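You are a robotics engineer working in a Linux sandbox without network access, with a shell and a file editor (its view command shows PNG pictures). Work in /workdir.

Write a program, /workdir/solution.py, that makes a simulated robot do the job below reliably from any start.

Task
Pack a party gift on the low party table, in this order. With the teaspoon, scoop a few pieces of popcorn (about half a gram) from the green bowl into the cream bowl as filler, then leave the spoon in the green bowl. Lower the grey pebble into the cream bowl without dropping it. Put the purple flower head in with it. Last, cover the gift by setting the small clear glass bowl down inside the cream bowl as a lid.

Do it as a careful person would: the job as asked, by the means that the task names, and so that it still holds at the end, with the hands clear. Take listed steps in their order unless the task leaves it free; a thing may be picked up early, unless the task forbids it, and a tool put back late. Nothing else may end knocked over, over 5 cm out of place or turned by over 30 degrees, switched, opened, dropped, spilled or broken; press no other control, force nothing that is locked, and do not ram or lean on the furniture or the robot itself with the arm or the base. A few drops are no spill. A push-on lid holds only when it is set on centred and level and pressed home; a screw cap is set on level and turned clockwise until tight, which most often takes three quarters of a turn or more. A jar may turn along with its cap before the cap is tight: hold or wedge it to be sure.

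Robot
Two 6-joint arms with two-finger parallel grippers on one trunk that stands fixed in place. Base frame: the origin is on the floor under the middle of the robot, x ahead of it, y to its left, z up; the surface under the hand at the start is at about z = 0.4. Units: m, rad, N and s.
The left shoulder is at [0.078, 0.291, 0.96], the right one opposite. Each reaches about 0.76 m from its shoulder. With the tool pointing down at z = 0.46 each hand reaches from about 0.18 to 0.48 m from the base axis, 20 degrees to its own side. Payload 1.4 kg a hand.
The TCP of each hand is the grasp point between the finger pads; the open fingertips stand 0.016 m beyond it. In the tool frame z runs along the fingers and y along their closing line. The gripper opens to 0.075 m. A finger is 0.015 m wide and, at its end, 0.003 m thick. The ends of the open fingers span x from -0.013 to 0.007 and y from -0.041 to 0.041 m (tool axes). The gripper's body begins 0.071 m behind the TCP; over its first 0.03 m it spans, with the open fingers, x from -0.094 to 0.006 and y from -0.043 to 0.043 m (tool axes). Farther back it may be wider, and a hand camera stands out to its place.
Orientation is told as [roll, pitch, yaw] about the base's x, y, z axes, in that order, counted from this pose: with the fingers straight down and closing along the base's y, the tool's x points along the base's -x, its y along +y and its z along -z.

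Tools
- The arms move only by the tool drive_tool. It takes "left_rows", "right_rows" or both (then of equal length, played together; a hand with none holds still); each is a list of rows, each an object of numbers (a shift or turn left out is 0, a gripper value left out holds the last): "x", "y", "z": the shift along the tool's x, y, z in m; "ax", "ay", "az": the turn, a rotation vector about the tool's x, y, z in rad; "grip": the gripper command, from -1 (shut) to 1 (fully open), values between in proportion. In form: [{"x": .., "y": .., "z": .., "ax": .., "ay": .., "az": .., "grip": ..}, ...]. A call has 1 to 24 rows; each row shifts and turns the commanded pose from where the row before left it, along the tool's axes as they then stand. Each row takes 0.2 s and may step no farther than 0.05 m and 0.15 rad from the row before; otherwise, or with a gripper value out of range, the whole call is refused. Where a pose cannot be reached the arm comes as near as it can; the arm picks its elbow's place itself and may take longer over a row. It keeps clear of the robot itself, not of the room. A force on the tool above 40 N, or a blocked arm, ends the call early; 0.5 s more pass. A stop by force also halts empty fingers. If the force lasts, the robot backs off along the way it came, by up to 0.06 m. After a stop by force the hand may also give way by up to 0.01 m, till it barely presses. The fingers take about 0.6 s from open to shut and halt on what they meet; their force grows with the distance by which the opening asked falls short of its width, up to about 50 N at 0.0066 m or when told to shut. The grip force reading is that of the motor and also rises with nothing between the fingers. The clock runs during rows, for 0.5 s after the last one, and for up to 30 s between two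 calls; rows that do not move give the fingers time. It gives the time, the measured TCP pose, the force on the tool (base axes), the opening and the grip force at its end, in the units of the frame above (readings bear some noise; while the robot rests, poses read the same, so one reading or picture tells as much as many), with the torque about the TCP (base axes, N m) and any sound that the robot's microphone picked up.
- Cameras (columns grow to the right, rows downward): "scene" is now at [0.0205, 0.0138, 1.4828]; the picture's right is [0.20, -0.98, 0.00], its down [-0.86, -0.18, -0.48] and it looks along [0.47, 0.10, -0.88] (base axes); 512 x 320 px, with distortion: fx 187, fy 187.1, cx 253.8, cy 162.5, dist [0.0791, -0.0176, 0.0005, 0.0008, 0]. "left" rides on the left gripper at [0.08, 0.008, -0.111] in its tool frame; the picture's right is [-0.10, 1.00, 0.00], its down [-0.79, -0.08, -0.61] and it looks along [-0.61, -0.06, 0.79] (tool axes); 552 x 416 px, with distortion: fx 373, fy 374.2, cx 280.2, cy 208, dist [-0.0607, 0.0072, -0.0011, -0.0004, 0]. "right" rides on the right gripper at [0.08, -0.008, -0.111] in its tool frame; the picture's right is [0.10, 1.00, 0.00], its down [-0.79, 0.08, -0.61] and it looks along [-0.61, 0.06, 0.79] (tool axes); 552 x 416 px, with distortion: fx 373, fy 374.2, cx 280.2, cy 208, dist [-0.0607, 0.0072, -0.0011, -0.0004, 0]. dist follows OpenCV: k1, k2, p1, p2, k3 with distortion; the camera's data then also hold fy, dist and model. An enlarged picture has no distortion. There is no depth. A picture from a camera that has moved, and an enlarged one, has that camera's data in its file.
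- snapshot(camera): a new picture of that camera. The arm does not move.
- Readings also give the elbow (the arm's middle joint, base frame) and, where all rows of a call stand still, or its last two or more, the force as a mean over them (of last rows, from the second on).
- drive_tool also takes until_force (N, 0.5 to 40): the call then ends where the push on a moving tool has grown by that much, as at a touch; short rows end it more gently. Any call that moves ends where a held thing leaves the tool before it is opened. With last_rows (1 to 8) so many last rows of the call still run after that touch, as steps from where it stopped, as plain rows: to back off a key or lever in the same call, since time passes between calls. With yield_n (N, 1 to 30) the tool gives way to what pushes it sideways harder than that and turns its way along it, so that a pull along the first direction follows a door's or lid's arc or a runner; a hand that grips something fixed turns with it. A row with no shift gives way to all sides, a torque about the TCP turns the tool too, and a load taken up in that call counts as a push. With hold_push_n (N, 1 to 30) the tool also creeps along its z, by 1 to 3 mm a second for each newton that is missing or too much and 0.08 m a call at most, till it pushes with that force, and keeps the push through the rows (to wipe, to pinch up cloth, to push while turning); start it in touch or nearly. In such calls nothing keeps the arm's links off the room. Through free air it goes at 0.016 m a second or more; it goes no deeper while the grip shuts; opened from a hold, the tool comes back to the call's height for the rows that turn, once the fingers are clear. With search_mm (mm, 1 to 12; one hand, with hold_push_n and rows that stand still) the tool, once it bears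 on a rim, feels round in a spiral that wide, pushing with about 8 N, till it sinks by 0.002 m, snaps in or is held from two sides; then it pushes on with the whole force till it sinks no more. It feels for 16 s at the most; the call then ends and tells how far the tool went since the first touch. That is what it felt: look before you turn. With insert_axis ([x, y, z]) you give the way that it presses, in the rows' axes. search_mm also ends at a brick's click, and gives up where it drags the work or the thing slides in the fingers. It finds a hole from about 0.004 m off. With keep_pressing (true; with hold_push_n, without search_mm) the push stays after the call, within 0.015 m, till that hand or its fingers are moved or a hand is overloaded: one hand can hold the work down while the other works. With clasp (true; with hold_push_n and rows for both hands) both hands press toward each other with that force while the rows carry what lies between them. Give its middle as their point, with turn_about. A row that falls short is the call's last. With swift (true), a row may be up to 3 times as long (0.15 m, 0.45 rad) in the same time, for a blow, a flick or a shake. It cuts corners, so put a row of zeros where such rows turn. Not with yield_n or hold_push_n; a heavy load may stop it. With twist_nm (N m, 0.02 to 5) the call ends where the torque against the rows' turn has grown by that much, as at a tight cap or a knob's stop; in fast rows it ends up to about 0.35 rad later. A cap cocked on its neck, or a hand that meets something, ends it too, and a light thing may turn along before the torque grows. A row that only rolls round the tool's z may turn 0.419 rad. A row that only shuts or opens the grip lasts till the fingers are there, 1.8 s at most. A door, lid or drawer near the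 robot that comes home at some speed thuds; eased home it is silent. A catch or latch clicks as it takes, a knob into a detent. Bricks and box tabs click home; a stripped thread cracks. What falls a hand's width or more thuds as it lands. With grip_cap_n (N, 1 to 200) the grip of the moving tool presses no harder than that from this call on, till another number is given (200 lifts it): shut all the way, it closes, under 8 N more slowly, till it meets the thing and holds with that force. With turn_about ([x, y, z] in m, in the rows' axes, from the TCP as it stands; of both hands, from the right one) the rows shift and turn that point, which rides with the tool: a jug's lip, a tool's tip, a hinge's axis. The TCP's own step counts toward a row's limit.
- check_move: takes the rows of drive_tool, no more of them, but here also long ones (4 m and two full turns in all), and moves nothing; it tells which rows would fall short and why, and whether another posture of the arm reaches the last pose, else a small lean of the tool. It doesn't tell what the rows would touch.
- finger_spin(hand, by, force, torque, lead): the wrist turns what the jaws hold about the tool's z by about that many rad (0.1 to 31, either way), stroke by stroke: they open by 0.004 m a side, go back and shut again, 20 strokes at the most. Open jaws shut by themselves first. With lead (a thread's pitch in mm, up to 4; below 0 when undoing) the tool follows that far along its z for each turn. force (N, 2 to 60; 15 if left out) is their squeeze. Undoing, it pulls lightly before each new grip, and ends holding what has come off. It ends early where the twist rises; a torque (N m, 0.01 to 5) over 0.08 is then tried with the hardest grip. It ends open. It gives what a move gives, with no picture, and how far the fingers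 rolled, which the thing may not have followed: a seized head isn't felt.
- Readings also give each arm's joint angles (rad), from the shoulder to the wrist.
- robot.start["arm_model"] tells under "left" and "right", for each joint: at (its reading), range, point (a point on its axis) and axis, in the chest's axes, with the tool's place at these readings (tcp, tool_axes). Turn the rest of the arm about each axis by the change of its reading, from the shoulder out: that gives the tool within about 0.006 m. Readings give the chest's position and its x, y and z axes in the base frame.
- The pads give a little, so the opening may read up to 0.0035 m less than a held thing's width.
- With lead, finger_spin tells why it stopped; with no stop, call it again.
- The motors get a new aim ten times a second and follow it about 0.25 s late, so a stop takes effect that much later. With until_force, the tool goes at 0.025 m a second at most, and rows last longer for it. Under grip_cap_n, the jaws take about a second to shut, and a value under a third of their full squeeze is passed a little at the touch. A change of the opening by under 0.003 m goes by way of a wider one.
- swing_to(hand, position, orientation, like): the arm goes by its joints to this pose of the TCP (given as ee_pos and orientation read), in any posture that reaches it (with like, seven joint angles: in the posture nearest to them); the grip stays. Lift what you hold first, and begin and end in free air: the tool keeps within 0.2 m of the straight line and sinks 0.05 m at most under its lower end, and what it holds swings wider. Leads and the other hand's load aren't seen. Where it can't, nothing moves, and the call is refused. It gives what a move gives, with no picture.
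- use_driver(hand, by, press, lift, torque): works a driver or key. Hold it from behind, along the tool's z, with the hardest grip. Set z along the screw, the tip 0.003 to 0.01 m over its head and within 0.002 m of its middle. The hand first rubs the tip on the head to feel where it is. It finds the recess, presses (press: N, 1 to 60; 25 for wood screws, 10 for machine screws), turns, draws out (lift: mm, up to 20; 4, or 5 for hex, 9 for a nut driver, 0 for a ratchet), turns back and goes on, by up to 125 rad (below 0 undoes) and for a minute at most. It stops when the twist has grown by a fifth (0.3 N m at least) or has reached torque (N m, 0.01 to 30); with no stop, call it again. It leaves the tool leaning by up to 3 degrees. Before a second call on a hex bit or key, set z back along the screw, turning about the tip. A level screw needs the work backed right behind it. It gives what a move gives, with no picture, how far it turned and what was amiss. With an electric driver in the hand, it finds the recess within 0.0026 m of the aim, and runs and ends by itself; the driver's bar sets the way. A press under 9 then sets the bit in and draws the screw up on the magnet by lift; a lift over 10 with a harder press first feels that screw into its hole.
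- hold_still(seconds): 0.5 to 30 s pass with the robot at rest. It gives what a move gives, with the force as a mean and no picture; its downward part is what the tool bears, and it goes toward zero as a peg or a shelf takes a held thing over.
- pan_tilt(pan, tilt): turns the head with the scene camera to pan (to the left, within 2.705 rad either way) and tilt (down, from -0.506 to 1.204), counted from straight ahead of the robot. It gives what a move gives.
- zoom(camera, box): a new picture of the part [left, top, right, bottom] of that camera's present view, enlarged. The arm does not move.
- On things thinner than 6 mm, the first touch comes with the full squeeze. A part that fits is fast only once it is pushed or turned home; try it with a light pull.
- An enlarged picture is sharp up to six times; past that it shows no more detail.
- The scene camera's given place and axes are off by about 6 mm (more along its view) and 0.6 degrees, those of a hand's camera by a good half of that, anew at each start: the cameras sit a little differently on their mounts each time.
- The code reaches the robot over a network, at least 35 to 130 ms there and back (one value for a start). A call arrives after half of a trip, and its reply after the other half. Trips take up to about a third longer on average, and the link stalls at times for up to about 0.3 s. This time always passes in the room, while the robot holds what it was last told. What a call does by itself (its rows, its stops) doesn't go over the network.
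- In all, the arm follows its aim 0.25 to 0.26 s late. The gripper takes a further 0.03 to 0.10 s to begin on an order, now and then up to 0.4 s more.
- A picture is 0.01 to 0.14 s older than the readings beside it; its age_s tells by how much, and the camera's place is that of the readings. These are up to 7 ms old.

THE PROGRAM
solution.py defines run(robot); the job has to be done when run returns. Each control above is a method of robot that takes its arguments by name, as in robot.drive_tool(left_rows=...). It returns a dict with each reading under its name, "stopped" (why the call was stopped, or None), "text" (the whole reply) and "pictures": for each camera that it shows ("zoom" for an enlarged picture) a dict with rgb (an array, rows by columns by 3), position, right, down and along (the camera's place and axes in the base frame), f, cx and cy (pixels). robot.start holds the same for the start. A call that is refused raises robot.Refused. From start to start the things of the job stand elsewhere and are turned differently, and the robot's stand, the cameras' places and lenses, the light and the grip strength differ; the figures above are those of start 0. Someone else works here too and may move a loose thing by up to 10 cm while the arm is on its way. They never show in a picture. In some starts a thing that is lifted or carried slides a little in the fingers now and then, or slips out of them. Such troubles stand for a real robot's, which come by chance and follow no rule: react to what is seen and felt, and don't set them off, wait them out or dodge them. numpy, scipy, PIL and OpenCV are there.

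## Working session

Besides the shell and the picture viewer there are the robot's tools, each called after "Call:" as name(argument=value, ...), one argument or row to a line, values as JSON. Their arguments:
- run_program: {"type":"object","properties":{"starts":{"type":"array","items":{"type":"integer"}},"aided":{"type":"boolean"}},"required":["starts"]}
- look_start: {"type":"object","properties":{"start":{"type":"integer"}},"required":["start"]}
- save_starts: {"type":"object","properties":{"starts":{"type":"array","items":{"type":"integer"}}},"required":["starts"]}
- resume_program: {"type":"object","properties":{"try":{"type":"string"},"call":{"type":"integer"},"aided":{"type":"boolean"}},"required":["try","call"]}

Start 0 reads:
time_s: 0.0
left_ee_pos: [0.375, 0.1293, 0.7386]
left_orientation: [0.002, -0.009, -0.004]
left_ft_force: [0.0, 0.1, 0.5]
left_torque: [0.0, 0.01, -0.01]
left_grip_width: 0.0751
left_gripper_force: 0.0
left_joint angles: [0.447, 0.787, 0.0, 1.749, 0.599, 1.578, 0.443]
left_elbow: [0.2468, 0.2098, 1.146]
right_ee_pos: [0.454, -0.2902, 0.6961]
right_orientation: [0.007, -0.005, 0.0]
right_ft_force: [-0.1, -0.2, 0.2]
right_torque: [-0.01, -0.02, 0.02]
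right_grip_width: 0.0751
right_gripper_force: 0.0
right_joint angles: [0.021, 1.014, 0.0, 1.499, 0.623, 1.566, 0.021]
right_elbow: [0.304, -0.295, 1.1]
chest position: [-0.0001, 0.0002, 0.96]
chest axes: [[1.0, -0.0004, 0.0], [0.0004, 1.0, 0.0], [0.0, 0.0, 1.0]]
head pan, tilt: [0.204, 1.07]
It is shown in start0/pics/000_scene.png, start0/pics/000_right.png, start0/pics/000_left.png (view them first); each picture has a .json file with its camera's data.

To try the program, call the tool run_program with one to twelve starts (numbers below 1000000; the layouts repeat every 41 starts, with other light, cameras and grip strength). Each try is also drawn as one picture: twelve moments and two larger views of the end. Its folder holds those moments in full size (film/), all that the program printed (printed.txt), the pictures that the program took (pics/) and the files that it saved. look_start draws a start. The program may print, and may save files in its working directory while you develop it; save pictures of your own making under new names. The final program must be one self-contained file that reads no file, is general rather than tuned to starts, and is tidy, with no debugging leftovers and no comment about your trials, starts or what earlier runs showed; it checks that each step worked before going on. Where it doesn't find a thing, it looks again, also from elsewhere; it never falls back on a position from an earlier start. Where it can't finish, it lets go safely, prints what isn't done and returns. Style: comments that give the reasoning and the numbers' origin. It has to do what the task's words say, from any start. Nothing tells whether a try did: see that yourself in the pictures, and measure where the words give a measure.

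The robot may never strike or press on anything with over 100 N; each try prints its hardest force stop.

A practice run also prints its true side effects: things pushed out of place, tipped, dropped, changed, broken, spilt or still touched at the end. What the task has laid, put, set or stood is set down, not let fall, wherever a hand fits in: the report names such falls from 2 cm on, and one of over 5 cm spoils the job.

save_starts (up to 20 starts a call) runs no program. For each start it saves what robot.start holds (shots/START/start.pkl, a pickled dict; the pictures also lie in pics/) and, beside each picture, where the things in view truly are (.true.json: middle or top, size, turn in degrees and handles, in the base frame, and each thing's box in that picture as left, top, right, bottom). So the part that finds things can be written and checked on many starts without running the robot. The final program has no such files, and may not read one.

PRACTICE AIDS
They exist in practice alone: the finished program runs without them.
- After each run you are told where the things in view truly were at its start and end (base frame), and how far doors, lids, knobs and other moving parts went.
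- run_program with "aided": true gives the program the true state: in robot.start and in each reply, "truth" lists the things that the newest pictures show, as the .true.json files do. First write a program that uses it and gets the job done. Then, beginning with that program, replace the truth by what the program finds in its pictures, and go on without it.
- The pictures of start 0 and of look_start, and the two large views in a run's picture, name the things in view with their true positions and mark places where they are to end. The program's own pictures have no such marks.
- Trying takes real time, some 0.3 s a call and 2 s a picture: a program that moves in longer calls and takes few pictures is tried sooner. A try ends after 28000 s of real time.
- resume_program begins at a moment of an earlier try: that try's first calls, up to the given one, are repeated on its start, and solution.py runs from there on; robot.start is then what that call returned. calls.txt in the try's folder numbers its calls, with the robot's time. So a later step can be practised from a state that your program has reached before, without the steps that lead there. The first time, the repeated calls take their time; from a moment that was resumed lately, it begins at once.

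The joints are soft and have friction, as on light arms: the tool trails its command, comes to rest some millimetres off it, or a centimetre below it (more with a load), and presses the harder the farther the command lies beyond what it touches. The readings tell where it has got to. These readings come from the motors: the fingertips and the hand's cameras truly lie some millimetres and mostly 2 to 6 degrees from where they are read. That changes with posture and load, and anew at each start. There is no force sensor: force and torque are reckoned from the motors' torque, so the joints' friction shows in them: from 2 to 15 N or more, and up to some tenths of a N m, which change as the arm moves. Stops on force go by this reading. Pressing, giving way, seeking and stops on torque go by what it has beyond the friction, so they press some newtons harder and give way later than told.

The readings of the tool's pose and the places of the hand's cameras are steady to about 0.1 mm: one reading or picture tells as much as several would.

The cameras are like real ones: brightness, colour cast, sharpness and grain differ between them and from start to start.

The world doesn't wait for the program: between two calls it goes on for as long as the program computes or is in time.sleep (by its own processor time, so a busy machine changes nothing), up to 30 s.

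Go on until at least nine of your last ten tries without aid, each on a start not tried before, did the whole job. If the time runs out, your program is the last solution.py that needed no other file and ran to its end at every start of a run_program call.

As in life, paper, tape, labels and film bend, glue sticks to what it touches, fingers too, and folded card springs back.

```bash
cd /workdir; ls -laR . | head -50; cat start0/pics/*.json; nproc; free -g; python3 -c "import sys, numpy, scipy, cv2; print(sys.version, numpy.__version__, scipy.__version__, cv2.__version__)"
```

```text
.:
total 16
drwxr-xr-x  4 agent agent 4096 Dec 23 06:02 .
drwxr-xr-x 22 root  root  4096 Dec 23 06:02 ..
drwxr-xr-x  2 agent agent 4096 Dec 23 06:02 pics
drwxr-xr-x  3 agent agent 4096 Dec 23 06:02 start0

./pics:
total 8
drwxr-xr-x 2 agent agent 4096 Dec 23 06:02 .
drwxr-xr-x 4 agent agent 4096 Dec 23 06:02 ..

./start0:
total 12
drwxr-xr-x 3 agent agent 4096 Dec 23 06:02 .
drwxr-xr-x 4 agent agent 4096 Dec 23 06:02 ..
drwxr-xr-x 2 agent agent 4096 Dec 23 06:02 pics

./start0/pics:
total 928
drwxr-xr-x 2 agent agent   4096 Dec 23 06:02 .
drwxr-xr-x 3 agent agent   4096 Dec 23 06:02 ..
-rw-r--r-- 1 agent agent    276 Jan  1  1970 000_left.json
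-rw-r--r-- 1 agent agent 301202 Jan  1  1970 000_left.png
-rw-r--r-- 1 agent agent    278 Jan  1  1970 000_right.json
-rw-r--r-- 1 agent agent 350168 Jan  1  1970 000_right.png
-rw-r--r-- 1 agent agent    275 Jan  1  1970 000_scene.json
-rw-r--r-- 1 agent agent 271380 Jan  1  1970 000_scene.png
{"position": [0.2941, 0.1362, 0.8479], "right": [0.1006, 0.9949, 0.003], "down": [0.7811, -0.0809, 0.6191], "along": [0.6163, -0.06, -0.7853], "f": 373.0, "cx": 280.2, "cy": 208.0, "fy": 374.2, "dist": [-0.0607, 0.0072, -0.0011, -0.0004, 0], "model": "radial", "age_s": 0.045}{"position": [0.3744, -0.2991, 0.8066], "right": [-0.0983, 0.9951, 0.0056], "down": [0.7836, 0.074, 0.6167], "along": [0.6134, 0.0651, -0.7871], "f": 373.0, "cx": 280.2, "cy": 208.0, "fy": 374.2, "dist": [-0.0607, 0.0072, -0.0011, -0.0004, 0], "model": "radial", "age_s": 0.023}{"position": [0.0205, 0.0138, 1.4828], "right": [0.2024, -0.9793, 0.0], "down": [-0.8594, -0.1776, -0.4795], "along": [0.4696, 0.097, -0.8775], "f": 187.0, "cx": 253.8, "cy": 162.5, "fy": 187.1, "dist": [0.0791, -0.0176, 0.0005, 0.0008, 0], "model": "radial", "age_s": 0.027}2
               total        used        free      shared  buff/cache   available
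Mem:               3           0           3           0           0           3
Swap:              0           0           0
3.13.15 (main, Aug  5 2026, 12:25:43) [GCC 15.3.0] 2.3.5 1.16.1 4.12.0
```

View /workdir/start0/pics/000_scene.png

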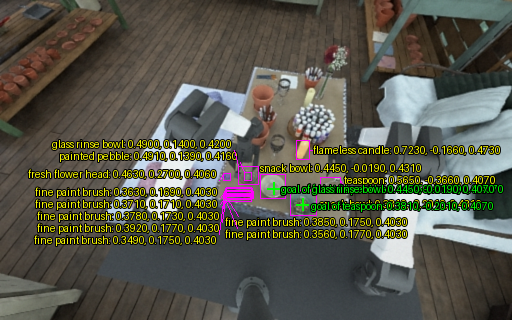

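View /workdir/start0/pics/000_left.png

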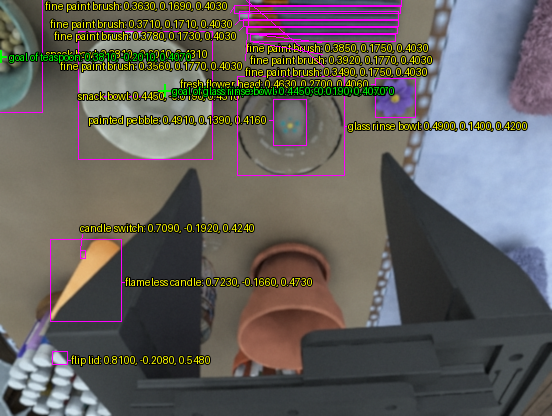

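View /workdir/start0/pics/000_right.png

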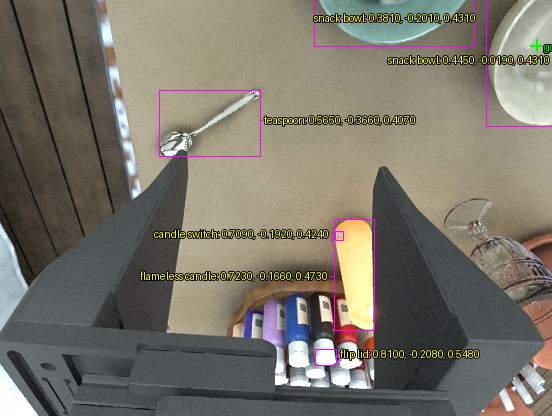

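Call:
save_starts(
  starts=[0,1,2,3,4,5,6,7,8,9,10,11,12,13,14,15,16,17,18,19],
)

```text
shots/0: start.pkl, pics/000_scene.true.json, pics/000_right.true.json, pics/000_left.true.json
shots/1: start.pkl, pics/000_scene.true.json, pics/000_right.true.json, pics/000_left.true.json
shots/2: start.pkl, pics/000_scene.true.json, pics/000_right.true.json, pics/000_left.true.json
shots/3: start.pkl, pics/000_scene.true.json, pics/000_right.true.json, pics/000_left.true.json
shots/4: start.pkl, pics/000_scene.true.json, pics/000_right.true.json, pics/000_left.true.json
shots/5: start.pkl, pics/000_scene.true.json, pics/000_right.true.json, pics/000_left.true.json
shots/6: start.pkl, pics/000_scene.true.json, pics/000_right.true.json, pics/000_left.true.json
shots/7: start.pkl, pics/000_scene.true.json, pics/000_right.true.json, pics/000_left.true.json
shots/8: start.pkl, pics/000_scene.true.json, pics/000_right.true.json, pics/000_left.true.json
shots/9: start.pkl, pics/000_scene.true.json, pics/000_right.true.json, pics/000_left.true.json
shots/10: start.pkl, pics/000_scene.true.json, pics/000_right.true.json, pics/000_left.true.json
shots/11: start.pkl, pics/000_scene.true.json, pics/000_right.true.json, pics/000_left.true.json
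shots/12: start.pkl, pics/000_scene.true.json, pics/000_right.true.json, pics/000_left.true.json
shots/13: start.pkl, pics/000_scene.true.json, pics/000_right.true.json, pics/000_left.true.json
shots/14: start.pkl, pics/000_scene.true.json, pics/000_right.true.json, pics/000_left.true.json
shots/15: start.pkl, pics/000_scene.true.json, pics/000_right.true.json, pics/000_left.true.json
shots/16: start.pkl, pics/000_scene.true.json, pics/000_right.true.json, pics/000_left.true.json
shots/17: start.pkl, pics/000_scene.true.json, pics/000_right.true.json, pics/000_left.true.json
shots/18: start.pkl, pics/000_scene.true.json, pics/000_right.true.json, pics/000_left.true.json
shots/19: start.pkl, pics/000_scene.true.json, pics/000_right.true.json, pics/000_left.true.json
```

```bash
cd /workdir; ls -R shots/0; for c in scene left right; do echo == $c; cat shots/0/pics/000_$c.true.json; echo; done; python3 -c "
import pickle
s=pickle.load(open('shots/0/start.pkl','rb'))
for k,v in s.items():
    if k=='pictures':
        for c,p in v.items(): print(c,{a:(b if a!='rgb' else b.shape) for a,b in p.items()})
    else: print(k,':',v)
"
```

```text
shots/0:
pics
start.pkl

shots/0/pics:
000_left.json
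000_left.png
000_left.true.json
000_right.json
000_right.png
000_right.true.json
000_scene.json
000_scene.png
000_scene.true.json
== scene
{"time_s": 0.0, "things": [{"name": "teaspoon", "centre": [0.565, -0.366, 0.407], "size": [0.14, 0.029, 0.014], "yaw": -56.0, "tilt": 0, "foot_top_z": [0.4, 0.414], "handles": [[0.554, -0.35, 0.407]], "box": [320, 177, 340, 187]}, {"name": "snack bowl", "centre": [0.381, -0.201, 0.431], "size": [0.144, 0.14, 0.061], "yaw": -22.0, "tilt": 0, "foot_top_z": [0.4, 0.461], "box": [290, 190, 316, 215]}, {"name": "snack bowl", "centre": [0.445, -0.019, 0.431], "size": [0.144, 0.14, 0.061], "yaw": 3.0, "tilt": 0, "foot_top_z": [0.4, 0.461], "box": [260, 174, 285, 198]}, {"name": "painted pebble", "centre": [0.491, 0.139, 0.416], "size": [0.063, 0.041, 0.023], "yaw": 180.0, "tilt": 0, "foot_top_z": [0.405, 0.428], "box": [244, 172, 251, 180]}, {"name": "fresh flower head", "centre": [0.463, 0.27, 0.406], "size": [0.048, 0.048, 0.012], "yaw": -59.0, "tilt": 0, "foot_top_z": [0.4, 0.412], "box": [223, 173, 230, 180]}, {"name": "glass rinse bowl", "centre": [0.49, 0.14, 0.42], "size": [0.126, 0.12, 0.04], "yaw": 180.0, "tilt": 0, "foot_top_z": [0.4, 0.44], "box": [238, 166, 258, 184]}, {"name": "fine paint brush", "centre": [0.363, 0.169, 0.403], "size": [0.006, 0.005, 0.181], "yaw": -1.0, "tilt": 90, "foot_top_z": [0.4, 0.405], "box": [224, 191, 252, 198]}, {"name": "fine paint brush", "centre": [0.371, 0.171, 0.403], "size": [0.006, 0.005, 0.177], "yaw": -1.0, "tilt": 90, "foot_top_z": [0.4, 0.405], "box": [224, 191, 253, 198]}, {"name": "fine paint brush", "centre": [0.378, 0.173, 0.403], "size": [0.006, 0.005, 0.173], "yaw": 0.0, "tilt": 90, "foot_top_z": [0.4, 0.405], "box": [226, 190, 252, 196]}, {"name": "fine paint brush", "centre": [0.385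, 0.175, 0.403], "size": [0.006, 0.005, 0.169], "yaw": 0.0, "tilt": 90, "foot_top_z": [0.4, 0.405], "box": [225, 188, 252, 195]}, {"name": "fine paint brush", "centre": [0.392, 0.177, 0.403], "size": [0.006, 0.005, 0.165], "yaw": 0.0, "tilt": 90, "foot_top_z": [0.4, 0.405], "box": [226, 187, 251, 193]}, {"name": "fine paint brush", "centre": [0.356, 0.177, 0.403], "size": [0.006, 0.005, 0.165], "yaw": -1.0, "tilt": 90, "foot_top_z": [0.4, 0.405], "box": [225, 193, 250, 199]}, {"name": "fine paint brush", "centre": [0.349, 0.175, 0.403], "size": [0.006, 0.005, 0.169], "yaw": -1.0, "tilt": 90, "foot_top_z": [0.4, 0.405], "box": [223, 194, 251, 201]}, {"name": "flameless candle", "centre": [0.723, -0.166, 0.473], "size": [0.052, 0.051, 0.147], "yaw": -30.0, "tilt": 0, "foot_top_z": [0.4, 0.547], "box": [296, 140, 309, 159]}, {"name": "candle switch", "centre": [0.709, -0.192, 0.424], "handles": [[0.708, -0.193, 0.424]], "moves": "slides", "axis": [0.0, 0.0, 1.0], "now": 0.009, "shut_open": [0.0, 0.009]}, {"name": "flip lid", "centre": [0.81, -0.208, 0.548], "handles": [[0.817, -0.197, 0.55]], "moves": "turns", "axis": [0.85, -0.52, 0.0], "pivot": [0.803, -0.22, 0.543], "now": -0.0, "shut_open": [0.0, 150.0]}]}
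== left
{"time_s": 0.0, "things": [{"name": "teaspoon", "centre": [0.565, -0.366, 0.407], "size": [0.14, 0.029, 0.014], "yaw": -56.0, "tilt": 0, "foot_top_z": [0.4, 0.414], "handles": [[0.554, -0.35, 0.407]]}, {"name": "snack bowl", "centre": [0.381, -0.201, 0.431], "size": [0.144, 0.14, 0.061], "yaw": -22.0, "tilt": 0, "foot_top_z": [0.4, 0.461], "box": [-5, -8, 42, 112]}, {"name": "snack bowl", "centre": [0.445, -0.019, 0.431], "size": [0.144, 0.14, 0.061], "yaw": 3.0, "tilt": 0, "foot_top_z": [0.4, 0.461], "box": [78, 31, 212, 159]}, {"name": "painted pebble", "centre": [0.491, 0.139, 0.416], "size": [0.063, 0.041, 0.023], "yaw": 180.0, "tilt": 0, "foot_top_z": [0.405, 0.428], "box": [273, 99, 306, 145]}, {"name": "fresh flower head", "centre": [0.463, 0.27, 0.406], "size": [0.048, 0.048, 0.012], "yaw": -59.0, "tilt": 0, "foot_top_z": [0.4, 0.412], "box": [375, 78, 415, 117]}, {"name": "glass rinse bowl", "centre": [0.49, 0.14, 0.42], "size": [0.126, 0.12, 0.04], "yaw": 180.0, "tilt": 0, "foot_top_z": [0.4, 0.44], "box": [237, 76, 344, 175]}, {"name": "fine paint brush", "centre": [0.363, 0.169, 0.403], "size": [0.006, 0.005, 0.181], "yaw": -1.0, "tilt": 90, "foot_top_z": [0.4, 0.405], "box": [234, 5, 400, 13]}, {"name": "fine paint brush", "centre": [0.371, 0.171, 0.403], "size": [0.006, 0.005, 0.177], "yaw": -1.0, "tilt": 90, "foot_top_z": [0.4, 0.405], "box": [239, 11, 398, 20]}, {"name": "fine paint brush", "centre": [0.378, 0.173, 0.403], "size": [0.006, 0.005, 0.173], "yaw": 0.0, "tilt": 90, "foot_top_z": [0.4, 0.405], "box": [243, 19, 398, 26]}, {"name": "fine paint brush", "centre": [0.385, 0.175, 0.403], "size": [0.006, 0.005, 0.169], "yaw": 0.0, "tilt": 90, "foot_top_z": [0.4, 0.405], "box": [246, 27, 397, 33]}, {"name": "fine paint brush", "centre": [0.392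, 0.177, 0.403], "size": [0.006, 0.005, 0.165], "yaw": 0.0, "tilt": 90, "foot_top_z": [0.4, 0.405], "box": [250, 34, 395, 41]}, {"name": "fine paint brush", "centre": [0.356, 0.177, 0.403], "size": [0.006, 0.005, 0.165], "yaw": -1.0, "tilt": 90, "foot_top_z": [0.4, 0.405], "box": [249, -3, 401, 6]}, {"name": "fine paint brush", "centre": [0.349, 0.175, 0.403], "size": [0.006, 0.005, 0.169], "yaw": -1.0, "tilt": 90, "foot_top_z": [0.4, 0.405], "box": [245, -11, 402, -1]}, {"name": "flameless candle", "centre": [0.723, -0.166, 0.473], "size": [0.052, 0.051, 0.147], "yaw": -30.0, "tilt": 0, "foot_top_z": [0.4, 0.547], "box": [50, 239, 121, 321]}, {"name": "candle switch", "centre": [0.709, -0.192, 0.424], "handles": [[0.708, -0.193, 0.424]], "moves": "slides", "axis": [0.0, 0.0, 1.0], "now": 0.009, "shut_open": [0.0, 0.009], "box": [80, 250, 85, 258]}, {"name": "flip lid", "centre": [0.81, -0.208, 0.548], "handles": [[0.817, -0.197, 0.55]], "moves": "turns", "axis": [0.85, -0.52, 0.0], "pivot": [0.803, -0.22, 0.543], "now": -0.0, "shut_open": [0.0, 150.0], "box": [52, 351, 67, 364]}]}
== right
{"time_s": 0.0, "things": [{"name": "teaspoon", "centre": [0.565, -0.366, 0.407], "size": [0.14, 0.029, 0.014], "yaw": -56.0, "tilt": 0, "foot_top_z": [0.4, 0.414], "handles": [[0.554, -0.35, 0.407]], "box": [159, 90, 260, 156]}, {"name": "snack bowl", "centre": [0.381, -0.201, 0.431], "size": [0.144, 0.14, 0.061], "yaw": -22.0, "tilt": 0, "foot_top_z": [0.4, 0.461], "box": [314, -12, 474, 46]}, {"name": "snack bowl", "centre": [0.445, -0.019, 0.431], "size": [0.144, 0.14, 0.061], "yaw": 3.0, "tilt": 0, "foot_top_z": [0.4, 0.461], "box": [486, -9, 565, 126]}, {"name": "painted pebble", "centre": [0.491, 0.139, 0.416], "size": [0.063, 0.041, 0.023], "yaw": 180.0, "tilt": 0, "foot_top_z":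 [0.405, 0.428]}, {"name": "fresh flower head", "centre": [0.463, 0.27, 0.406], "size": [0.048, 0.048, 0.012], "yaw": -59.0, "tilt": 0, "foot_top_z": [0.4, 0.412]}, {"name": "glass rinse bowl", "centre": [0.49, 0.14, 0.42], "size": [0.126, 0.12, 0.04], "yaw": 180.0, "tilt": 0, "foot_top_z": [0.4, 0.44]}, {"name": "fine paint brush", "centre": [0.363, 0.169, 0.403], "size": [0.006, 0.005, 0.181], "yaw": -1.0, "tilt": 90, "foot_top_z": [0.4, 0.405]}, {"name": "fine paint brush", "centre": [0.371, 0.171, 0.403], "size": [0.006, 0.005, 0.177], "yaw": -1.0, "tilt": 90, "foot_top_z": [0.4, 0.405]}, {"name": "fine paint brush", "centre": [0.378, 0.173, 0.403], "size": [0.006, 0.005, 0.173], "yaw": 0.0, "tilt": 90, "foot_top_z": [0.4, 0.405]}, {"name": "fine paint brush", "centre": [0.385, 0.175, 0.403], "size": [0.006, 0.005, 0.169], "yaw": 0.0, "tilt": 90, "foot_top_z": [0.4, 0.405]}, {"name": "fine paint brush", "centre": [0.392, 0.177, 0.403], "size": [0.006, 0.005, 0.165], "yaw": 0.0, "tilt": 90, "foot_top_z": [0.4, 0.405]}, {"name": "fine paint brush", "centre": [0.356, 0.177, 0.403], "size": [0.006, 0.005, 0.165], "yaw": -1.0, "tilt": 90, "foot_top_z": [0.4, 0.405]}, {"name": "fine paint brush", "centre": [0.349, 0.175, 0.403], "size": [0.006, 0.005, 0.169], "yaw": -1.0, "tilt": 90, "foot_top_z": [0.4, 0.405]}, {"name": "flameless candle", "centre": [0.723, -0.166, 0.473], "size": [0.052, 0.051, 0.147], "yaw": -30.0, "tilt": 0, "foot_top_z": [0.4, 0.547], "box": [334, 219, 374, 330]}, {"name": "candle switch", "centre": [0.709, -0.192, 0.424], "handles": [[0.708, -0.193, 0.424]], "moves": "slides", "axis": [0.0, 0.0, 1.0], "now": 0.009, "shut_open": [0.0, 0.009], "box": [335, 231, 343, 240]}, {"name": "flip lid", "centre": [0.81, -0.208, 0.548], "handles": [[0.817, -0.197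, 0.55]], "moves": "turns", "axis": [0.85, -0.52, 0.0], "pivot": [0.803, -0.22, 0.543], "now": -0.0, "shut_open": [0.0, 150.0], "box": [315, 349, 336, 365]}]}
stopped : None
text : time_s: 0.0
left_ee_pos: [0.375, 0.1293, 0.7386]
left_orientation: [0.002, -0.009, -0.004]
left_ft_force: [0.0, 0.1, 0.5]
left_torque: [0.0, 0.01, -0.01]
left_grip_width: 0.0751
left_gripper_force: 0.0
left_joint angles: [0.447, 0.787, 0.0, 1.749, 0.599, 1.578, 0.443]
left_elbow: [0.2468, 0.2098, 1.146]
right_ee_pos: [0.454, -0.2902, 0.6961]
right_orientation: [0.007, -0.005, 0.0]
right_ft_force: [-0.1, -0.2, 0.2]
right_torque: [-0.01, -0.02, 0.02]
right_grip_width: 0.0751
right_gripper_force: 0.0
right_joint angles: [0.021, 1.014, 0.0, 1.499, 0.623, 1.566, 0.021]
right_elbow: [0.304, -0.295, 1.1]
chest position: [-0.0001, 0.0002, 0.96]
chest axes: [[1.0, -0.0004, 0.0], [0.0004, 1.0, 0.0], [0.0, 0.0, 1.0]]
head pan, tilt: [0.204, 1.07]
time_s : 0.0
left_ee_pos : [0.375, 0.1293, 0.7386]
left_orientation : [0.002, -0.009, -0.004]
left_ft_force : [0.0, 0.1, 0.5]
left_torque : [0.0, 0.01, -0.01]
left_grip_width : 0.0751
left_gripper_force : 0.0
left_joint angles : [0.447, 0.787, 0.0, 1.749, 0.599, 1.578, 0.443]
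left_elbow : [0.2468, 0.2098, 1.146]
right_ee_pos : [0.454, -0.2902, 0.6961]
right_orientation : [0.007, -0.005, 0.0]
right_ft_force : [-0.1, -0.2, 0.2]
right_torque : [-0.01, -0.02, 0.02]
right_grip_width : 0.0751
right_gripper_force : 0.0
right_joint angles : [0.021, 1.014, 0.0, 1.499, 0.623, 1.566, 0.021]
right_elbow : [0.304, -0.295, 1.1]
chest position : [-0.0001, 0.0002, 0.96]
chest axes : [[1.0, -0.0004, 0.0], [0.0004, 1.0, 0.0], [0.0, 0.0, 1.0]]
head pan, tilt : [0.204, 1.07]
scene {'position': array([0.0205, 0.0138, 1.4828]), 'right': array([ 0.2024, -0.9793,  0.    ]), 'down': array([-0.8594, -0.1776, -0.4795]), 'along': array([ 0.4696,  0.097 , -0.8775]), 'f': 187.0, 'cx': 253.8, 'cy': 162.5, 'fy': 187.1, 'dist': array([ 0.0791, -0.0176,  0.0005,  0.0008,  0.    ]), 'model': 'radial', 'age_s': 0.027, 'rgb': (320, 512, 3)}
right {'position': array([ 0.3744, -0.2991,  0.8066]), 'right': array([-0.0983,  0.9951,  0.0056]), 'down': array([0.7836, 0.074 , 0.6167]), 'along': array([ 0.6134,  0.0651, -0.7871]), 'f': 373.0, 'cx': 280.2, 'cy': 208.0, 'fy': 374.2, 'dist': array([-0.0607,  0.0072, -0.0011, -0.0004,  0.    ]), 'model': 'radial', 'age_s': 0.023, 'rgb': (416, 552, 3)}
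left {'position': array([0.2941, 0.1362, 0.8479]), 'right': array([0.1006, 0.9949, 0.003 ]), 'down': array([ 0.7811, -0.0809,  0.6191]), 'along': array([ 0.6163, -0.06  , -0.7853]), 'f': 373.0, 'cx': 280.2, 'cy': 208.0, 'fy': 374.2, 'dist': array([-0.0607,  0.0072, -0.0011, -0.0004,  0.    ]), 'model': 'radial', 'age_s': 0.045, 'rgb': (416, 552, 3)}
arm_model : {'left': {'at': [0.44663, 0.78697, 0.0, 1.74882, 0.59812, 1.57708, 0.44296], 'range': [[-2.58309, 3.01942], [-1.53589, 2.05949], [0.0, 0.0], [0.03491, 3.05433], [-1.53589, 1.53589], [0.03491, 3.10669], [-2.05949, 2.05949]], 'point': [[0.06, 0.3, -0.0409], [0.078, 0.2913, 0.0], [0.078, 0.2913, 0.0], [0.2467, 0.2106, 0.1864], [0.4169, 0.129, 0.0191], [0.4531, 0.1117, -0.0546], [0.4178, 0.1289, -0.0902]], 'axis': [[0.0, 0.0, -1.0], [0.432, 0.9019, 0.0], [0.0, 0.0, 0.0], [0.432, 0.9019, 0.0], [0.432, 0.9019, 0.0], [0.9019, -0.432, 0.0076], [-0.0095, -0.0024, 1.0]], 'slides': [False, False, False, False, False, False, False], 'tcp': [0.375, 0.1293, -0.2216], 'tool_axes': [[-1.0, 0.0037, -0.0095], [0.0037, 1.0, 0.0024], [0.0095, 0.0024, -1.0]]}, 'right': {'at': [0.02077, 1.01369, 0.0, 1.49906, 0.62291, 1.56486, 0.02042], 'range': [[-2.58309, 3.01942], [-1.53589, 2.05949], [0.0, 0.0], [0.03491, 3.05433], [-1.53589, 1.53589], [0.03491, 3.10669], [-2.05949, 2.05949]], 'point': [[0.06, -0.3, -0.0409], [0.08, -0.2996, 0.0], [0.08, -0.2996, 0.0], [0.304, -0.2949, 0.1396], [0.4966, -0.2909, -0.0233], [0.5366, -0.2901, -0.097], [0.4973, -0.2907, -0.1326]], 'axis': [[0.0, 0.0, 1.0], [-0.0207, 0.9998, 0.0], [0.0, 0.0, 0.0], [-0.0207, 0.9998, 0.0], [-0.0207, 0.9998, 0.0], [-0.9998, -0.0207, -0.0059], [0.0058, 0.0061, -1.0]], 'slides': [False, False, False, False, False, False, False], 'tcp': [0.454, -0.2899, -0.2638], 'tool_axes':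 [[-1.0, -0.0003, -0.0058], [-0.0004, 1.0, 0.0061], [0.0058, 0.0061, -1.0]]}}
```

Call:
look_start(
  start=1,
)

```text
time_s: 0.0
left_ee_pos: [0.3833, 0.107, 0.6907]
left_orientation: [0.0, -0.014, -0.002]
left_ft_force: [-0.4, -0.8, 0.1]
left_torque: [0.02, 0.01, 0.0]
left_grip_width: 0.075
left_gripper_force: 0.1
left_joint angles: [0.485, 0.956, 0.0, 1.653, 0.52, 1.576, 0.483]
left_elbow: [0.2679, 0.1899, 1.112]
right_ee_pos: [0.4385, -0.2949, 0.7516]
right_orientation: [0.007, -0.009, 0.0]
right_ft_force: [0.0, -0.9, -0.3]
right_torque: [0.02, -0.01, -0.03]
right_grip_width: 0.075
right_gripper_force: 0.0
right_joint angles: [0.009, 0.831, 0.0, 1.597, 0.707, 1.564, 0.009]
right_elbow: [0.275, -0.2981, 1.1381]
chest position: [-0.0001, 0.0002, 0.96]
chest axes: [[1.0, -0.0004, 0.0], [0.0004, 1.0, 0.0], [0.0, 0.0, 1.0]]
head pan, tilt: [-0.613, 1.201]
pictures: runs/002_start1/pics/000_scene.png, runs/002_start1/pics/000_right.png, runs/002_start1/pics/000_left.png
```

Call:
save_starts(
  starts=[20,21,22,23,24,25,26,27,28,29,30,31,32,33,34,35,36,37,38,39],
)

```text
shots/20: start.pkl, pics/000_scene.true.json, pics/000_right.true.json, pics/000_left.true.json
shots/21: start.pkl, pics/000_scene.true.json, pics/000_right.true.json, pics/000_left.true.json
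shots/22: start.pkl, pics/000_scene.true.json, pics/000_right.true.json, pics/000_left.true.json
shots/23: start.pkl, pics/000_scene.true.json, pics/000_right.true.json, pics/000_left.true.json
shots/24: start.pkl, pics/000_scene.true.json, pics/000_right.true.json, pics/000_left.true.json
shots/25: start.pkl, pics/000_scene.true.json, pics/000_right.true.json, pics/000_left.true.json
shots/26: start.pkl, pics/000_scene.true.json, pics/000_right.true.json, pics/000_left.true.json
shots/27: start.pkl, pics/000_scene.true.json, pics/000_right.true.json, pics/000_left.true.json
shots/28: start.pkl, pics/000_scene.true.json, pics/000_right.true.json, pics/000_left.true.json
shots/29: start.pkl, pics/000_scene.true.json, pics/000_right.true.json, pics/000_left.true.json
shots/30: start.pkl, pics/000_scene.true.json, pics/000_right.true.json, pics/000_left.true.json
shots/31: start.pkl, pics/000_scene.true.json, pics/000_right.true.json, pics/000_left.true.json
shots/32: start.pkl, pics/000_scene.true.json, pics/000_right.true.json, pics/000_left.true.json
shots/33: start.pkl, pics/000_scene.true.json, pics/000_right.true.json, pics/000_left.true.json
shots/34: start.pkl, pics/000_scene.true.json, pics/000_right.true.json, pics/000_left.true.json
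shots/35: start.pkl, pics/000_scene.true.json, pics/000_right.true.json, pics/000_left.true.json
shots/36: start.pkl, pics/000_scene.true.json, pics/000_right.true.json, pics/000_left.true.json
shots/37: start.pkl, pics/000_scene.true.json, pics/000_right.true.json, pics/000_left.true.json
shots/38: start.pkl, pics/000_scene.true.json, pics/000_right.true.json, pics/000_left.true.json
shots/39: start.pkl, pics/000_scene.true.json, pics/000_right.true.json, pics/000_left.true.json
```

```bash
cd /workdir; mkdir -p dev; cat > dev/tab.py <<'E'
import json,pickle,glob,os,numpy as np
for s in sorted(int(x) for x in os.listdir('shots')):
    th={}
    for c in ['scene','left','right']:
        t=json.load(open(f'shots/{s}/pics/000_{c}.true.json'))['things']
        for x in t:
            th[(x['name'],tuple(x['centre']))]=x
    st=pickle.load(open(f'shots/{s}/start.pkl','rb'))
    out=[]
    for (n,c),x in th.items():
        if n in('teaspoon','snack bowl','painted pebble','fresh flower head','glass rinse bowl'):
            out.append(f"{n.split()[-1][:5] if n!='glass rinse bowl' else 'glass'} {c[0]:.3f},{c[1]:.3f},{c[2]:.3f} y{x['yaw']:.0f}")
    print(s,' | '.join(out))
    print('     ',sorted(set(n for n,c in th)), st['left_ee_pos'],st['right_ee_pos'], st['chest position'])
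E
python3 dev/tab.py
```

```text
0 teasp 0.565,-0.366,0.407 y-56 | bowl 0.381,-0.201,0.431 y-22 | bowl 0.445,-0.019,0.431 y3 | pebbl 0.491,0.139,0.416 y180 | head 0.463,0.270,0.406 y-59 | glass 0.490,0.140,0.420 y180
      ['candle switch', 'fine paint brush', 'flameless candle', 'flip lid', 'fresh flower head', 'glass rinse bowl', 'painted pebble', 'snack bowl', 'teaspoon'] [0.375, 0.1293, 0.7386] [0.454, -0.2902, 0.6961] [-0.0001, 0.0002, 0.96]
1 teasp 0.399,-0.395,0.407 y-110 | bowl 0.418,-0.198,0.431 y-73 | bowl 0.379,-0.019,0.431 y94 | pebbl 0.491,0.139,0.416 y180 | head 0.613,0.217,0.406 y-63 | glass 0.490,0.140,0.420 y180
      ['fine paint brush', 'flameless candle', 'flip lid', 'fresh flower head', 'glass goblet', 'glass rinse bowl', 'painted pebble', 'snack bowl', 'teaspoon'] [0.3833, 0.107, 0.6907] [0.4385, -0.2949, 0.7516] [-0.0001, 0.0002, 0.96]
2 teasp 0.491,-0.275,0.407 y-6 | bowl 0.472,-0.137,0.431 y-6 | bowl 0.450,0.030,0.431 y180 | pebbl 0.492,0.189,0.416 y180 | head 0.552,0.319,0.406 y44 | glass 0.490,0.190,0.420 y180
      ['fine paint brush', 'fresh flower head', 'glass goblet', 'glass rinse bowl', 'large clay pot', 'painted pebble', 'snack bowl', 'teaspoon'] [0.458, 0.2085, 0.7626] [0.3456, -0.5155, 0.7166] [0.0, 0.0001, 0.9602]
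3 teasp 0.520,-0.312,0.407 y179 | bowl 0.415,-0.146,0.431 y-5 | bowl 0.450,0.030,0.431 y-180 | pebbl 0.491,0.190,0.416 y180 | head 0.556,0.299,0.406 y169 | glass 0.490,0.190,0.420 y180
      ['candle switch', 'fine paint brush', 'flameless candle', 'fresh flower head', 'glass goblet', 'glass rinse bowl', 'painted pebble', 'snack bowl', 'teaspoon'] [0.3672, 0.1522, 0.7491] [0.363, -0.151, 0.6871] [-0.0, 0.0001, 0.9599]
4 teasp 0.412,-0.345,0.407 y-133 | bowl 0.441,-0.153,0.431 y-123 | bowl 0.450,0.030,0.431 y-180 | pebbl 0.491,0.190,0.416 y180 | head 0.602,0.159,0.406 y65 | glass 0.490,0.190,0.420 y180
      ['fine paint brush', 'flameless candle', 'flip lid', 'fresh flower head', 'glass goblet', 'glass rinse bowl', 'painted pebble', 'snack bowl', 'teaspoon'] [0.3645, 0.1578, 0.7032] [0.4552, -0.2095, 0.7461] [-0.0001, 0.0, 0.96]
5 teasp 0.409,-0.326,0.407 y168 | bowl 0.353,-0.155,0.431 y-86 | bowl 0.400,0.030,0.431 y180 | pebbl 0.442,0.189,0.416 y180 | head 0.549,0.298,0.406 y-98 | glass 0.440,0.190,0.420 y180
      ['fine paint brush', 'flameless candle', 'fresh flower head', 'glass goblet', 'glass rinse bowl', 'large clay pot', 'painted pebble', 'snack bowl', 'teaspoon'] [0.3544, 0.1814, 0.6968] [0.3638, -0.1535, 0.7573] [-0.0001, 0.0001, 0.96]
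6 teasp 0.359,-0.373,0.407 y125 | bowl 0.390,-0.180,0.431 y180 | bowl 0.385,-0.014,0.431 y-98 | pebbl 0.441,0.139,0.416 y180 | head 0.564,0.155,0.406 y-18 | glass 0.440,0.140,0.420 y180
      ['fine paint brush', 'flameless candle', 'flip lid', 'fresh flower head', 'glass rinse bowl', 'painted pebble', 'snack bowl', 'teaspoon'] [0.395, 0.173, 0.6877] [0.4549, -0.2748, 0.7187] [-0.0001, 0.0001, 0.9599]
7 teasp 0.405,-0.359,0.407 y104 | bowl 0.466,-0.140,0.431 y179 | bowl 0.368,0.029,0.431 y176 | pebbl 0.492,0.189,0.416 y180 | head 0.456,0.326,0.406 y-168 | glass 0.490,0.190,0.420 y180
      ['fine paint brush', 'flameless candle', 'fresh flower head', 'glass goblet', 'glass rinse bowl', 'large clay pot', 'painted pebble', 'snack bowl', 'teaspoon'] [0.443, 0.234, 0.7126] [0.3715, -0.1288, 0.7026] [-0.0001, 0.0001, 0.9601]
8 teasp 0.505,-0.333,0.407 y51 | bowl 0.433,-0.155,0.431 y-7 | bowl 0.450,0.030,0.431 y-180 | pebbl 0.491,0.190,0.416 y180 | head 0.592,0.248,0.406 y-6 | glass 0.490,0.190,0.420 y180
      ['fine paint brush', 'fresh flower head', 'glass goblet', 'glass rinse bowl', 'painted pebble', 'snack bowl', 'teaspoon'] [0.3746, 0.1308, 0.6867] [0.3339, -0.5218, 0.7127] [-0.0001, 0.0002, 0.96]
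9 teasp 0.566,-0.370,0.407 y-105 | bowl 0.404,-0.179,0.431 y177 | bowl 0.450,-0.020,0.431 y180 | pebbl 0.491,0.139,0.416 y180 | head 0.606,0.189,0.406 y110 | glass 0.490,0.140,0.420 y180
      ['candle switch', 'fine paint brush', 'flameless candle', 'fresh flower head', 'glass goblet', 'glass rinse bowl', 'painted pebble', 'snack bowl', 'teaspoon'] [0.3796, 0.1125, 0.7499] [0.4372, -0.2205, 0.7438] [-0.0002, -0.0, 0.96]
10 teasp 0.527,-0.289,0.407 y57 | bowl 0.432,-0.133,0.431 y-178 | bowl 0.450,0.030,0.431 y180 | pebbl 0.492,0.189,0.416 y180 | head 0.607,0.220,0.406 y82 | glass 0.490,0.190,0.420 y180
      ['candle switch', 'fine paint brush', 'flameless candle', 'fresh flower head', 'glass goblet', 'glass rinse bowl', 'painted pebble', 'snack bowl', 'teaspoon'] [0.3739, 0.1349, 0.6846] [0.3816, -0.1045, 0.6851] [-0.0, 0.0001, 0.96]
11 teasp 0.545,-0.272,0.407 y-78 | bowl 0.426,-0.154,0.431 y83 | bowl 0.421,0.030,0.431 y-95 | pebbl 0.491,0.190,0.416 y180 | head 0.482,0.327,0.406 y53 | glass 0.490,0.190,0.420 y180
      ['fine paint brush', 'fresh flower head', 'glass goblet', 'glass rinse bowl', 'large clay pot', 'large clay saucer', 'painted pebble', 'snack bowl', 'teaspoon'] [0.4674, 0.2687, 0.7198] [0.3399, -0.5151, 0.6978] [0.0001, 0.0002, 0.96]
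12 teasp 0.478,-0.355,0.407 y-94 | bowl 0.464,-0.152,0.431 y29 | bowl 0.385,0.035,0.431 y3 | pebbl 0.492,0.189,0.416 y180 | head 0.609,0.190,0.406 y159 | glass 0.490,0.190,0.420 y180
      ['fine paint brush', 'flameless candle', 'fresh flower head', 'glass goblet', 'glass rinse bowl', 'painted pebble', 'snack bowl', 'teaspoon'] [0.3759, 0.1292, 0.7222] [0.375, -0.1247, 0.7351] [0.0001, 0.0001, 0.9602]
13 teasp 0.472,-0.313,0.407 y-79 | bowl 0.330,-0.100,0.431 y-23 | bowl 0.363,0.084,0.431 y-89 | pebbl 0.441,0.240,0.416 y180 | head 0.552,0.308,0.406 y92 | glass 0.440,0.240,0.420 y180
      ['fine paint brush', 'flameless candle', 'fresh flower head', 'glass goblet', 'glass rinse bowl', 'large clay pot', 'painted pebble', 'snack bowl', 'teaspoon'] [0.442, 0.2888, 0.72] [0.37, -0.1314, 0.6902] [0.0002, 0.0, 0.96]
14 teasp 0.467,-0.400,0.407 y106 | bowl 0.419,-0.206,0.431 y168 | bowl 0.471,-0.021,0.431 y-8 | pebbl 0.491,0.140,0.416 y180 | head 0.603,0.191,0.406 y112 | glass 0.490,0.140,0.420 y180
      ['fine paint brush', 'flameless candle', 'fresh flower head', 'glass goblet', 'glass rinse bowl', 'painted pebble', 'snack bowl', 'teaspoon'] [0.3708, 0.1431, 0.732] [0.352, -0.1853, 0.7157] [-0.0001, -0.0, 0.9599]
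15 teasp 0.613,-0.235,0.407 y174 | bowl 0.453,-0.099,0.431 y-112 | bowl 0.500,0.080,0.431 y180 | pebbl 0.542,0.239,0.416 y180 | head 0.544,0.368,0.406 y-147 | glass 0.540,0.240,0.420 y180
      ['fine paint brush', 'fresh flower head', 'glass goblet', 'glass rinse bowl', 'large clay pot', 'painted pebble', 'snack bowl', 'teaspoon'] [0.4542, 0.2183, 0.6788] [0.3589, -0.4879, 0.7485] [-0.0001, 0.0, 0.9601]
16 teasp 0.551,-0.347,0.407 y148 | bowl 0.446,-0.188,0.431 y176 | bowl 0.467,-0.018,0.431 y-1 | pebbl 0.491,0.139,0.416 y180 | head 0.532,0.245,0.406 y-178 | glass 0.490,0.140,0.420 y180
      ['fine paint brush', 'fresh flower head', 'glass goblet', 'glass rinse bowl', 'painted pebble', 'snack bowl', 'teaspoon'] [0.3669, 0.1432, 0.7066] [0.3152, -0.5414, 0.7577] [-0.0001, 0.0001, 0.9601]
17 teasp 0.450,-0.422,0.407 y-23 | bowl 0.420,-0.197,0.431 y177 | bowl 0.450,-0.020,0.431 y-180 | pebbl 0.491,0.140,0.416 y180 | head 0.514,0.252,0.406 y-40 | glass 0.490,0.140,0.420 y180
      ['candle switch', 'fine paint brush', 'flameless candle', 'fresh flower head', 'glass goblet', 'glass rinse bowl', 'painted pebble', 'snack bowl', 'teaspoon'] [0.3727, 0.1368, 0.7208] [0.3612, -0.1653, 0.7101] [0.0001, -0.0001, 0.9601]
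18 teasp 0.587,-0.281,0.407 y23 | bowl 0.457,-0.106,0.431 y-164 | bowl 0.410,0.074,0.431 y86 | pebbl 0.492,0.239,0.416 y180 | head 0.595,0.367,0.406 y-14 | glass 0.490,0.240,0.420 y180
      ['fine paint brush', 'fresh flower head', 'glass goblet', 'glass rinse bowl', 'painted pebble', 'snack bowl', 'teaspoon'] [0.3546, 0.1816, 0.6995] [0.3549, -0.4875, 0.7534] [0.0002, 0.0, 0.96]
19 teasp 0.421,-0.426,0.407 y-140 | bowl 0.321,-0.190,0.431 y80 | bowl 0.365,-0.015,0.431 y-4 | pebbl 0.441,0.139,0.416 y180 | head 0.497,0.278,0.406 y99 | glass 0.440,0.140,0.420 y180
      ['candle switch', 'fine paint brush', 'flameless candle', 'fresh flower head', 'glass goblet', 'glass rinse bowl', 'painted pebble', 'snack bowl', 'teaspoon'] [0.3751, 0.127, 0.7102] [0.4025, -0.2609, 0.6867] [-0.0001, 0.0001, 0.9601]
20 teasp 0.392,-0.408,0.407 y175 | bowl 0.468,-0.198,0.431 y-14 | bowl 0.442,-0.017,0.431 y82 | pebbl 0.491,0.139,0.416 y180 | head 0.599,0.226,0.406 y118 | glass 0.490,0.140,0.420 y180
      ['candle switch', 'fine paint brush', 'flameless candle', 'fresh flower head', 'glass goblet', 'glass rinse bowl', 'painted pebble', 'snack bowl', 'teaspoon'] [0.378, 0.1174, 0.7682] [0.4041, -0.2321, 0.6792] [-0.0002, -0.0001, 0.9601]
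21 teasp 0.321,-0.340,0.407 y102 | bowl 0.425,-0.154,0.431 y-10 | bowl 0.334,0.029,0.431 y-169 | pebbl 0.441,0.190,0.416 y180 | head 0.544,0.301,0.406 y47 | glass 0.440,0.190,0.420 y180
      ['candle switch', 'fine paint brush', 'flameless candle', 'fresh flower head', 'glass goblet', 'glass rinse bowl', 'painted pebble', 'snack bowl', 'teaspoon'] [0.3692, 0.1437, 0.7473] [0.3995, -0.1532, 0.7131] [-0.0001, 0.0002, 0.9599]
22 teasp 0.364,-0.273,0.407 y-31 | bowl 0.440,-0.130,0.431 y180 | bowl 0.461,0.032,0.431 y-87 | pebbl 0.492,0.189,0.416 y180 | head 0.564,0.310,0.406 y110 | glass 0.490,0.190,0.420 y180
      ['candle switch', 'fine paint brush', 'flameless candle', 'fresh flower head', 'glass goblet', 'glass rinse bowl', 'painted pebble', 'snack bowl', 'teaspoon'] [0.3767, 0.2334, 0.71] [0.4327, -0.1606, 0.7037] [-0.0, -0.0003, 0.96]
23 teasp 0.487,-0.350,0.407 y109 | bowl 0.390,-0.180,0.431 y180 | bowl 0.338,-0.026,0.431 y-180 | pebbl 0.441,0.139,0.416 y180 | head 0.503,0.274,0.406 y-120 | glass 0.440,0.140,0.420 y180
      ['fine paint brush', 'flameless candle', 'flip lid', 'fresh flower head', 'glass goblet', 'glass rinse bowl', 'painted pebble', 'snack bowl', 'teaspoon'] [0.3655, 0.1488, 0.6803] [0.4299, -0.2382, 0.7778] [-0.0, 0.0001, 0.96]
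24 teasp 0.511,-0.245,0.407 y177 | bowl 0.407,-0.086,0.431 y81 | bowl 0.450,0.080,0.431 y-180 | pebbl 0.491,0.240,0.416 y180 | head 0.610,0.254,0.406 y-73 | glass 0.490,0.240,0.420 y180
      ['fine paint brush', 'fresh flower head', 'glass goblet', 'glass rinse bowl', 'large clay pot', 'painted pebble', 'snack bowl', 'teaspoon'] [0.4242, 0.2718, 0.7372] [0.3625, -0.4937, 0.6923] [-0.0001, 0.0002, 0.9601]
25 teasp 0.497,-0.387,0.407 y48 | bowl 0.383,-0.204,0.431 y148 | bowl 0.400,-0.020,0.431 y180 | pebbl 0.441,0.139,0.416 y180 | head 0.413,0.270,0.406 y-173 | glass 0.440,0.140,0.420 y180
      ['fine paint brush', 'flameless candle', 'fresh flower head', 'glass goblet', 'glass rinse bowl', 'large clay pot', 'painted pebble', 'snack bowl', 'teaspoon'] [0.4413, 0.1842, 0.7417] [0.393, -0.2566, 0.7695] [0.0, -0.0, 0.96]
26 teasp 0.318,-0.303,0.407 y-9 | bowl 0.347,-0.095,0.431 y-165 | bowl 0.424,0.088,0.431 y84 | pebbl 0.441,0.240,0.416 y180 | head 0.464,0.359,0.406 y108 | glass 0.440,0.240,0.420 y180
      ['fine paint brush', 'flameless candle', 'fresh flower head', 'glass goblet', 'glass rinse bowl', 'large clay pot', 'painted pebble', 'snack bowl', 'teaspoon'] [0.4168, 0.317, 0.6814] [0.3884, -0.0613, 0.7564] [-0.0001, -0.0002, 0.9602]
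27 teasp 0.583,-0.321,0.407 y-108 | bowl 0.406,-0.146,0.431 y-161 | bowl 0.368,0.039,0.431 y4 | pebbl 0.491,0.190,0.416 y180 | head 0.614,0.248,0.406 y164 | glass 0.490,0.190,0.420 y180
      ['candle switch', 'fine paint brush', 'flameless candle', 'fresh flower head', 'glass goblet', 'glass rinse bowl', 'painted pebble', 'snack bowl', 'teaspoon'] [0.4131, 0.2325, 0.6818] [0.4431, -0.2278, 0.71] [0.0, 0.0, 0.9601]
28 teasp 0.362,-0.321,0.407 y-176 | bowl 0.360,-0.102,0.431 y-85 | bowl 0.410,0.076,0.431 y-90 | pebbl 0.442,0.239,0.416 y180 | head 0.558,0.287,0.406 y136 | glass 0.440,0.240,0.420 y180
      ['fine paint brush', 'flameless candle', 'flip lid', 'fresh flower head', 'glass rinse bowl', 'painted pebble', 'snack bowl', 'teaspoon'] [0.3706, 0.2458, 0.7156] [0.4327, -0.1718, 0.7319] [-0.0, 0.0, 0.9599]
29 teasp 0.540,-0.282,0.407 y92 | bowl 0.388,-0.154,0.431 y-106 | bowl 0.387,0.034,0.431 y-82 | pebbl 0.442,0.189,0.416 y180 | head 0.552,0.223,0.406 y-82 | glass 0.440,0.190,0.420 y180
      ['fine paint brush', 'flameless candle', 'flip lid', 'fresh flower head', 'glass rinse bowl', 'painted pebble', 'snack bowl', 'teaspoon'] [0.394, 0.2031, 0.7419] [0.4403, -0.1792, 0.7316] [0.0, -0.0, 0.9601]
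30 teasp 0.561,-0.242,0.407 y-77 | bowl 0.436,-0.097,0.431 y-10 | bowl 0.500,0.080,0.431 y180 | pebbl 0.542,0.239,0.416 y180 | head 0.542,0.345,0.406 y64 | glass 0.540,0.240,0.420 y180
      ['fine paint brush', 'fresh flower head', 'glass goblet', 'glass rinse bowl', 'large clay pot', 'painted pebble', 'snack bowl', 'teaspoon'] [0.4285, 0.2405, 0.6921] [0.412, -0.1232, 0.7583] [0.0, -0.0, 0.9599]
31 teasp 0.372,-0.340,0.407 y-73 | bowl 0.448,-0.134,0.431 y-2 | bowl 0.450,0.030,0.431 y-180 | pebbl 0.491,0.190,0.416 y180 | head 0.504,0.315,0.406 y-99 | glass 0.490,0.190,0.420 y180
      ['candle switch', 'fine paint brush', 'flameless candle', 'fresh flower head', 'glass goblet', 'glass rinse bowl', 'painted pebble', 'snack bowl', 'teaspoon'] [0.3853, 0.2272, 0.7441] [0.371, -0.1405, 0.686] [-0.0001, -0.0002, 0.9599]
32 teasp 0.404,-0.356,0.407 y37 | bowl 0.448,-0.149,0.431 y-61 | bowl 0.429,0.039,0.431 y1 | pebbl 0.491,0.190,0.416 y180 | head 0.611,0.255,0.406 y-74 | glass 0.490,0.190,0.420 y180
      ['candle switch', 'fine paint brush', 'flameless candle', 'fresh flower head', 'glass goblet', 'glass rinse bowl', 'painted pebble', 'snack bowl', 'teaspoon'] [0.4105, 0.2191, 0.7626] [0.374, -0.1285, 0.688] [0.0, -0.0001, 0.9601]
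33 teasp 0.530,-0.353,0.407 y21 | bowl 0.503,-0.154,0.431 y-108 | bowl 0.500,0.030,0.431 y-180 | pebbl 0.541,0.190,0.416 y180 | head 0.515,0.295,0.406 y-96 | glass 0.540,0.190,0.420 y180
      ['fine paint brush', 'fresh flower head', 'glass rinse bowl', 'painted pebble', 'snack bowl', 'teaspoon'] [0.3673, 0.1553, 0.77] [0.3692, -0.1442, 0.6958] [0.0001, -0.0001, 0.9601]
34 teasp 0.582,-0.333,0.407 y-5 | bowl 0.415,-0.148,0.431 y160 | bowl 0.450,0.030,0.431 y180 | pebbl 0.492,0.189,0.416 y180 | head 0.601,0.298,0.406 y172 | glass 0.490,0.190,0.420 y180
      ['fine paint brush', 'fresh flower head', 'glass rinse bowl', 'painted pebble', 'snack bowl', 'teaspoon'] [0.3468, 0.1939, 0.7574] [0.3361, -0.5192, 0.7532] [0.0, 0.0, 0.9598]
35 teasp 0.394,-0.395,0.407 y153 | bowl 0.448,-0.156,0.431 y-35 | bowl 0.468,0.038,0.431 y-94 | pebbl 0.491,0.190,0.416 y180 | head 0.590,0.306,0.406 y121 | glass 0.490,0.190,0.420 y180
      ['fine paint brush', 'flameless candle', 'flip lid', 'fresh flower head', 'glass goblet', 'glass rinse bowl', 'painted pebble', 'snack bowl', 'teaspoon'] [0.4365, 0.1755, 0.753] [0.4433, -0.1994, 0.7566] [-0.0002, -0.0, 0.96]
36 teasp 0.516,-0.278,0.407 y80 | bowl 0.391,-0.150,0.431 y-89 | bowl 0.373,0.043,0.431 y3 | pebbl 0.441,0.190,0.416 y180 | head 0.498,0.319,0.406 y-34 | glass 0.440,0.190,0.420 y180
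      ['fine paint brush', 'fresh flower head', 'glass goblet', 'glass rinse bowl', 'large clay pot', 'large clay saucer', 'painted pebble', 'snack bowl', 'teaspoon'] [0.4013, 0.1785, 0.7251] [0.3456, -0.5088, 0.7136] [-0.0002, -0.0002, 0.96]
37 teasp 0.584,-0.363,0.407 y-118 | bowl 0.440,-0.180,0.431 y180 | bowl 0.450,-0.020,0.431 y180 | pebbl 0.491,0.139,0.416 y180 | head 0.503,0.261,0.406 y78 | glass 0.490,0.140,0.420 y180
      ['candle switch', 'fine paint brush', 'flameless candle', 'fresh flower head', 'glass goblet', 'glass rinse bowl', 'painted pebble', 'snack bowl', 'teaspoon'] [0.3833, 0.1006, 0.7642] [0.3695, -0.142, 0.7087] [-0.0001, -0.0001, 0.9602]
38 teasp 0.465,-0.293,0.407 y-110 | bowl 0.442,-0.128,0.431 y-177 | bowl 0.494,0.041,0.431 y-2 | pebbl 0.542,0.189,0.416 y180 | head 0.522,0.323,0.406 y9 | glass 0.540,0.190,0.420 y180
      ['fine paint brush', 'fresh flower head', 'glass goblet', 'glass rinse bowl', 'large clay pot', 'painted pebble', 'snack bowl', 'teaspoon'] [0.46, 0.21, 0.7131] [0.368, -0.1443, 0.7391] [0.0001, -0.0, 0.9599]
39 teasp 0.472,-0.319,0.407 y-174 | bowl 0.439,-0.143,0.431 y83 | bowl 0.450,0.030,0.431 y180 | pebbl 0.492,0.189,0.416 y180 | head 0.507,0.303,0.406 y-165 | glass 0.490,0.190,0.420 y180
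      ['fine paint brush', 'fresh flower head', 'glass goblet', 'glass rinse bowl', 'painted pebble', 'snack bowl', 'teaspoon'] [0.3636, 0.1569, 0.7558] [0.3376, -0.5166, 0.7679] [-0.0001, -0.0001, 0.9601]
```

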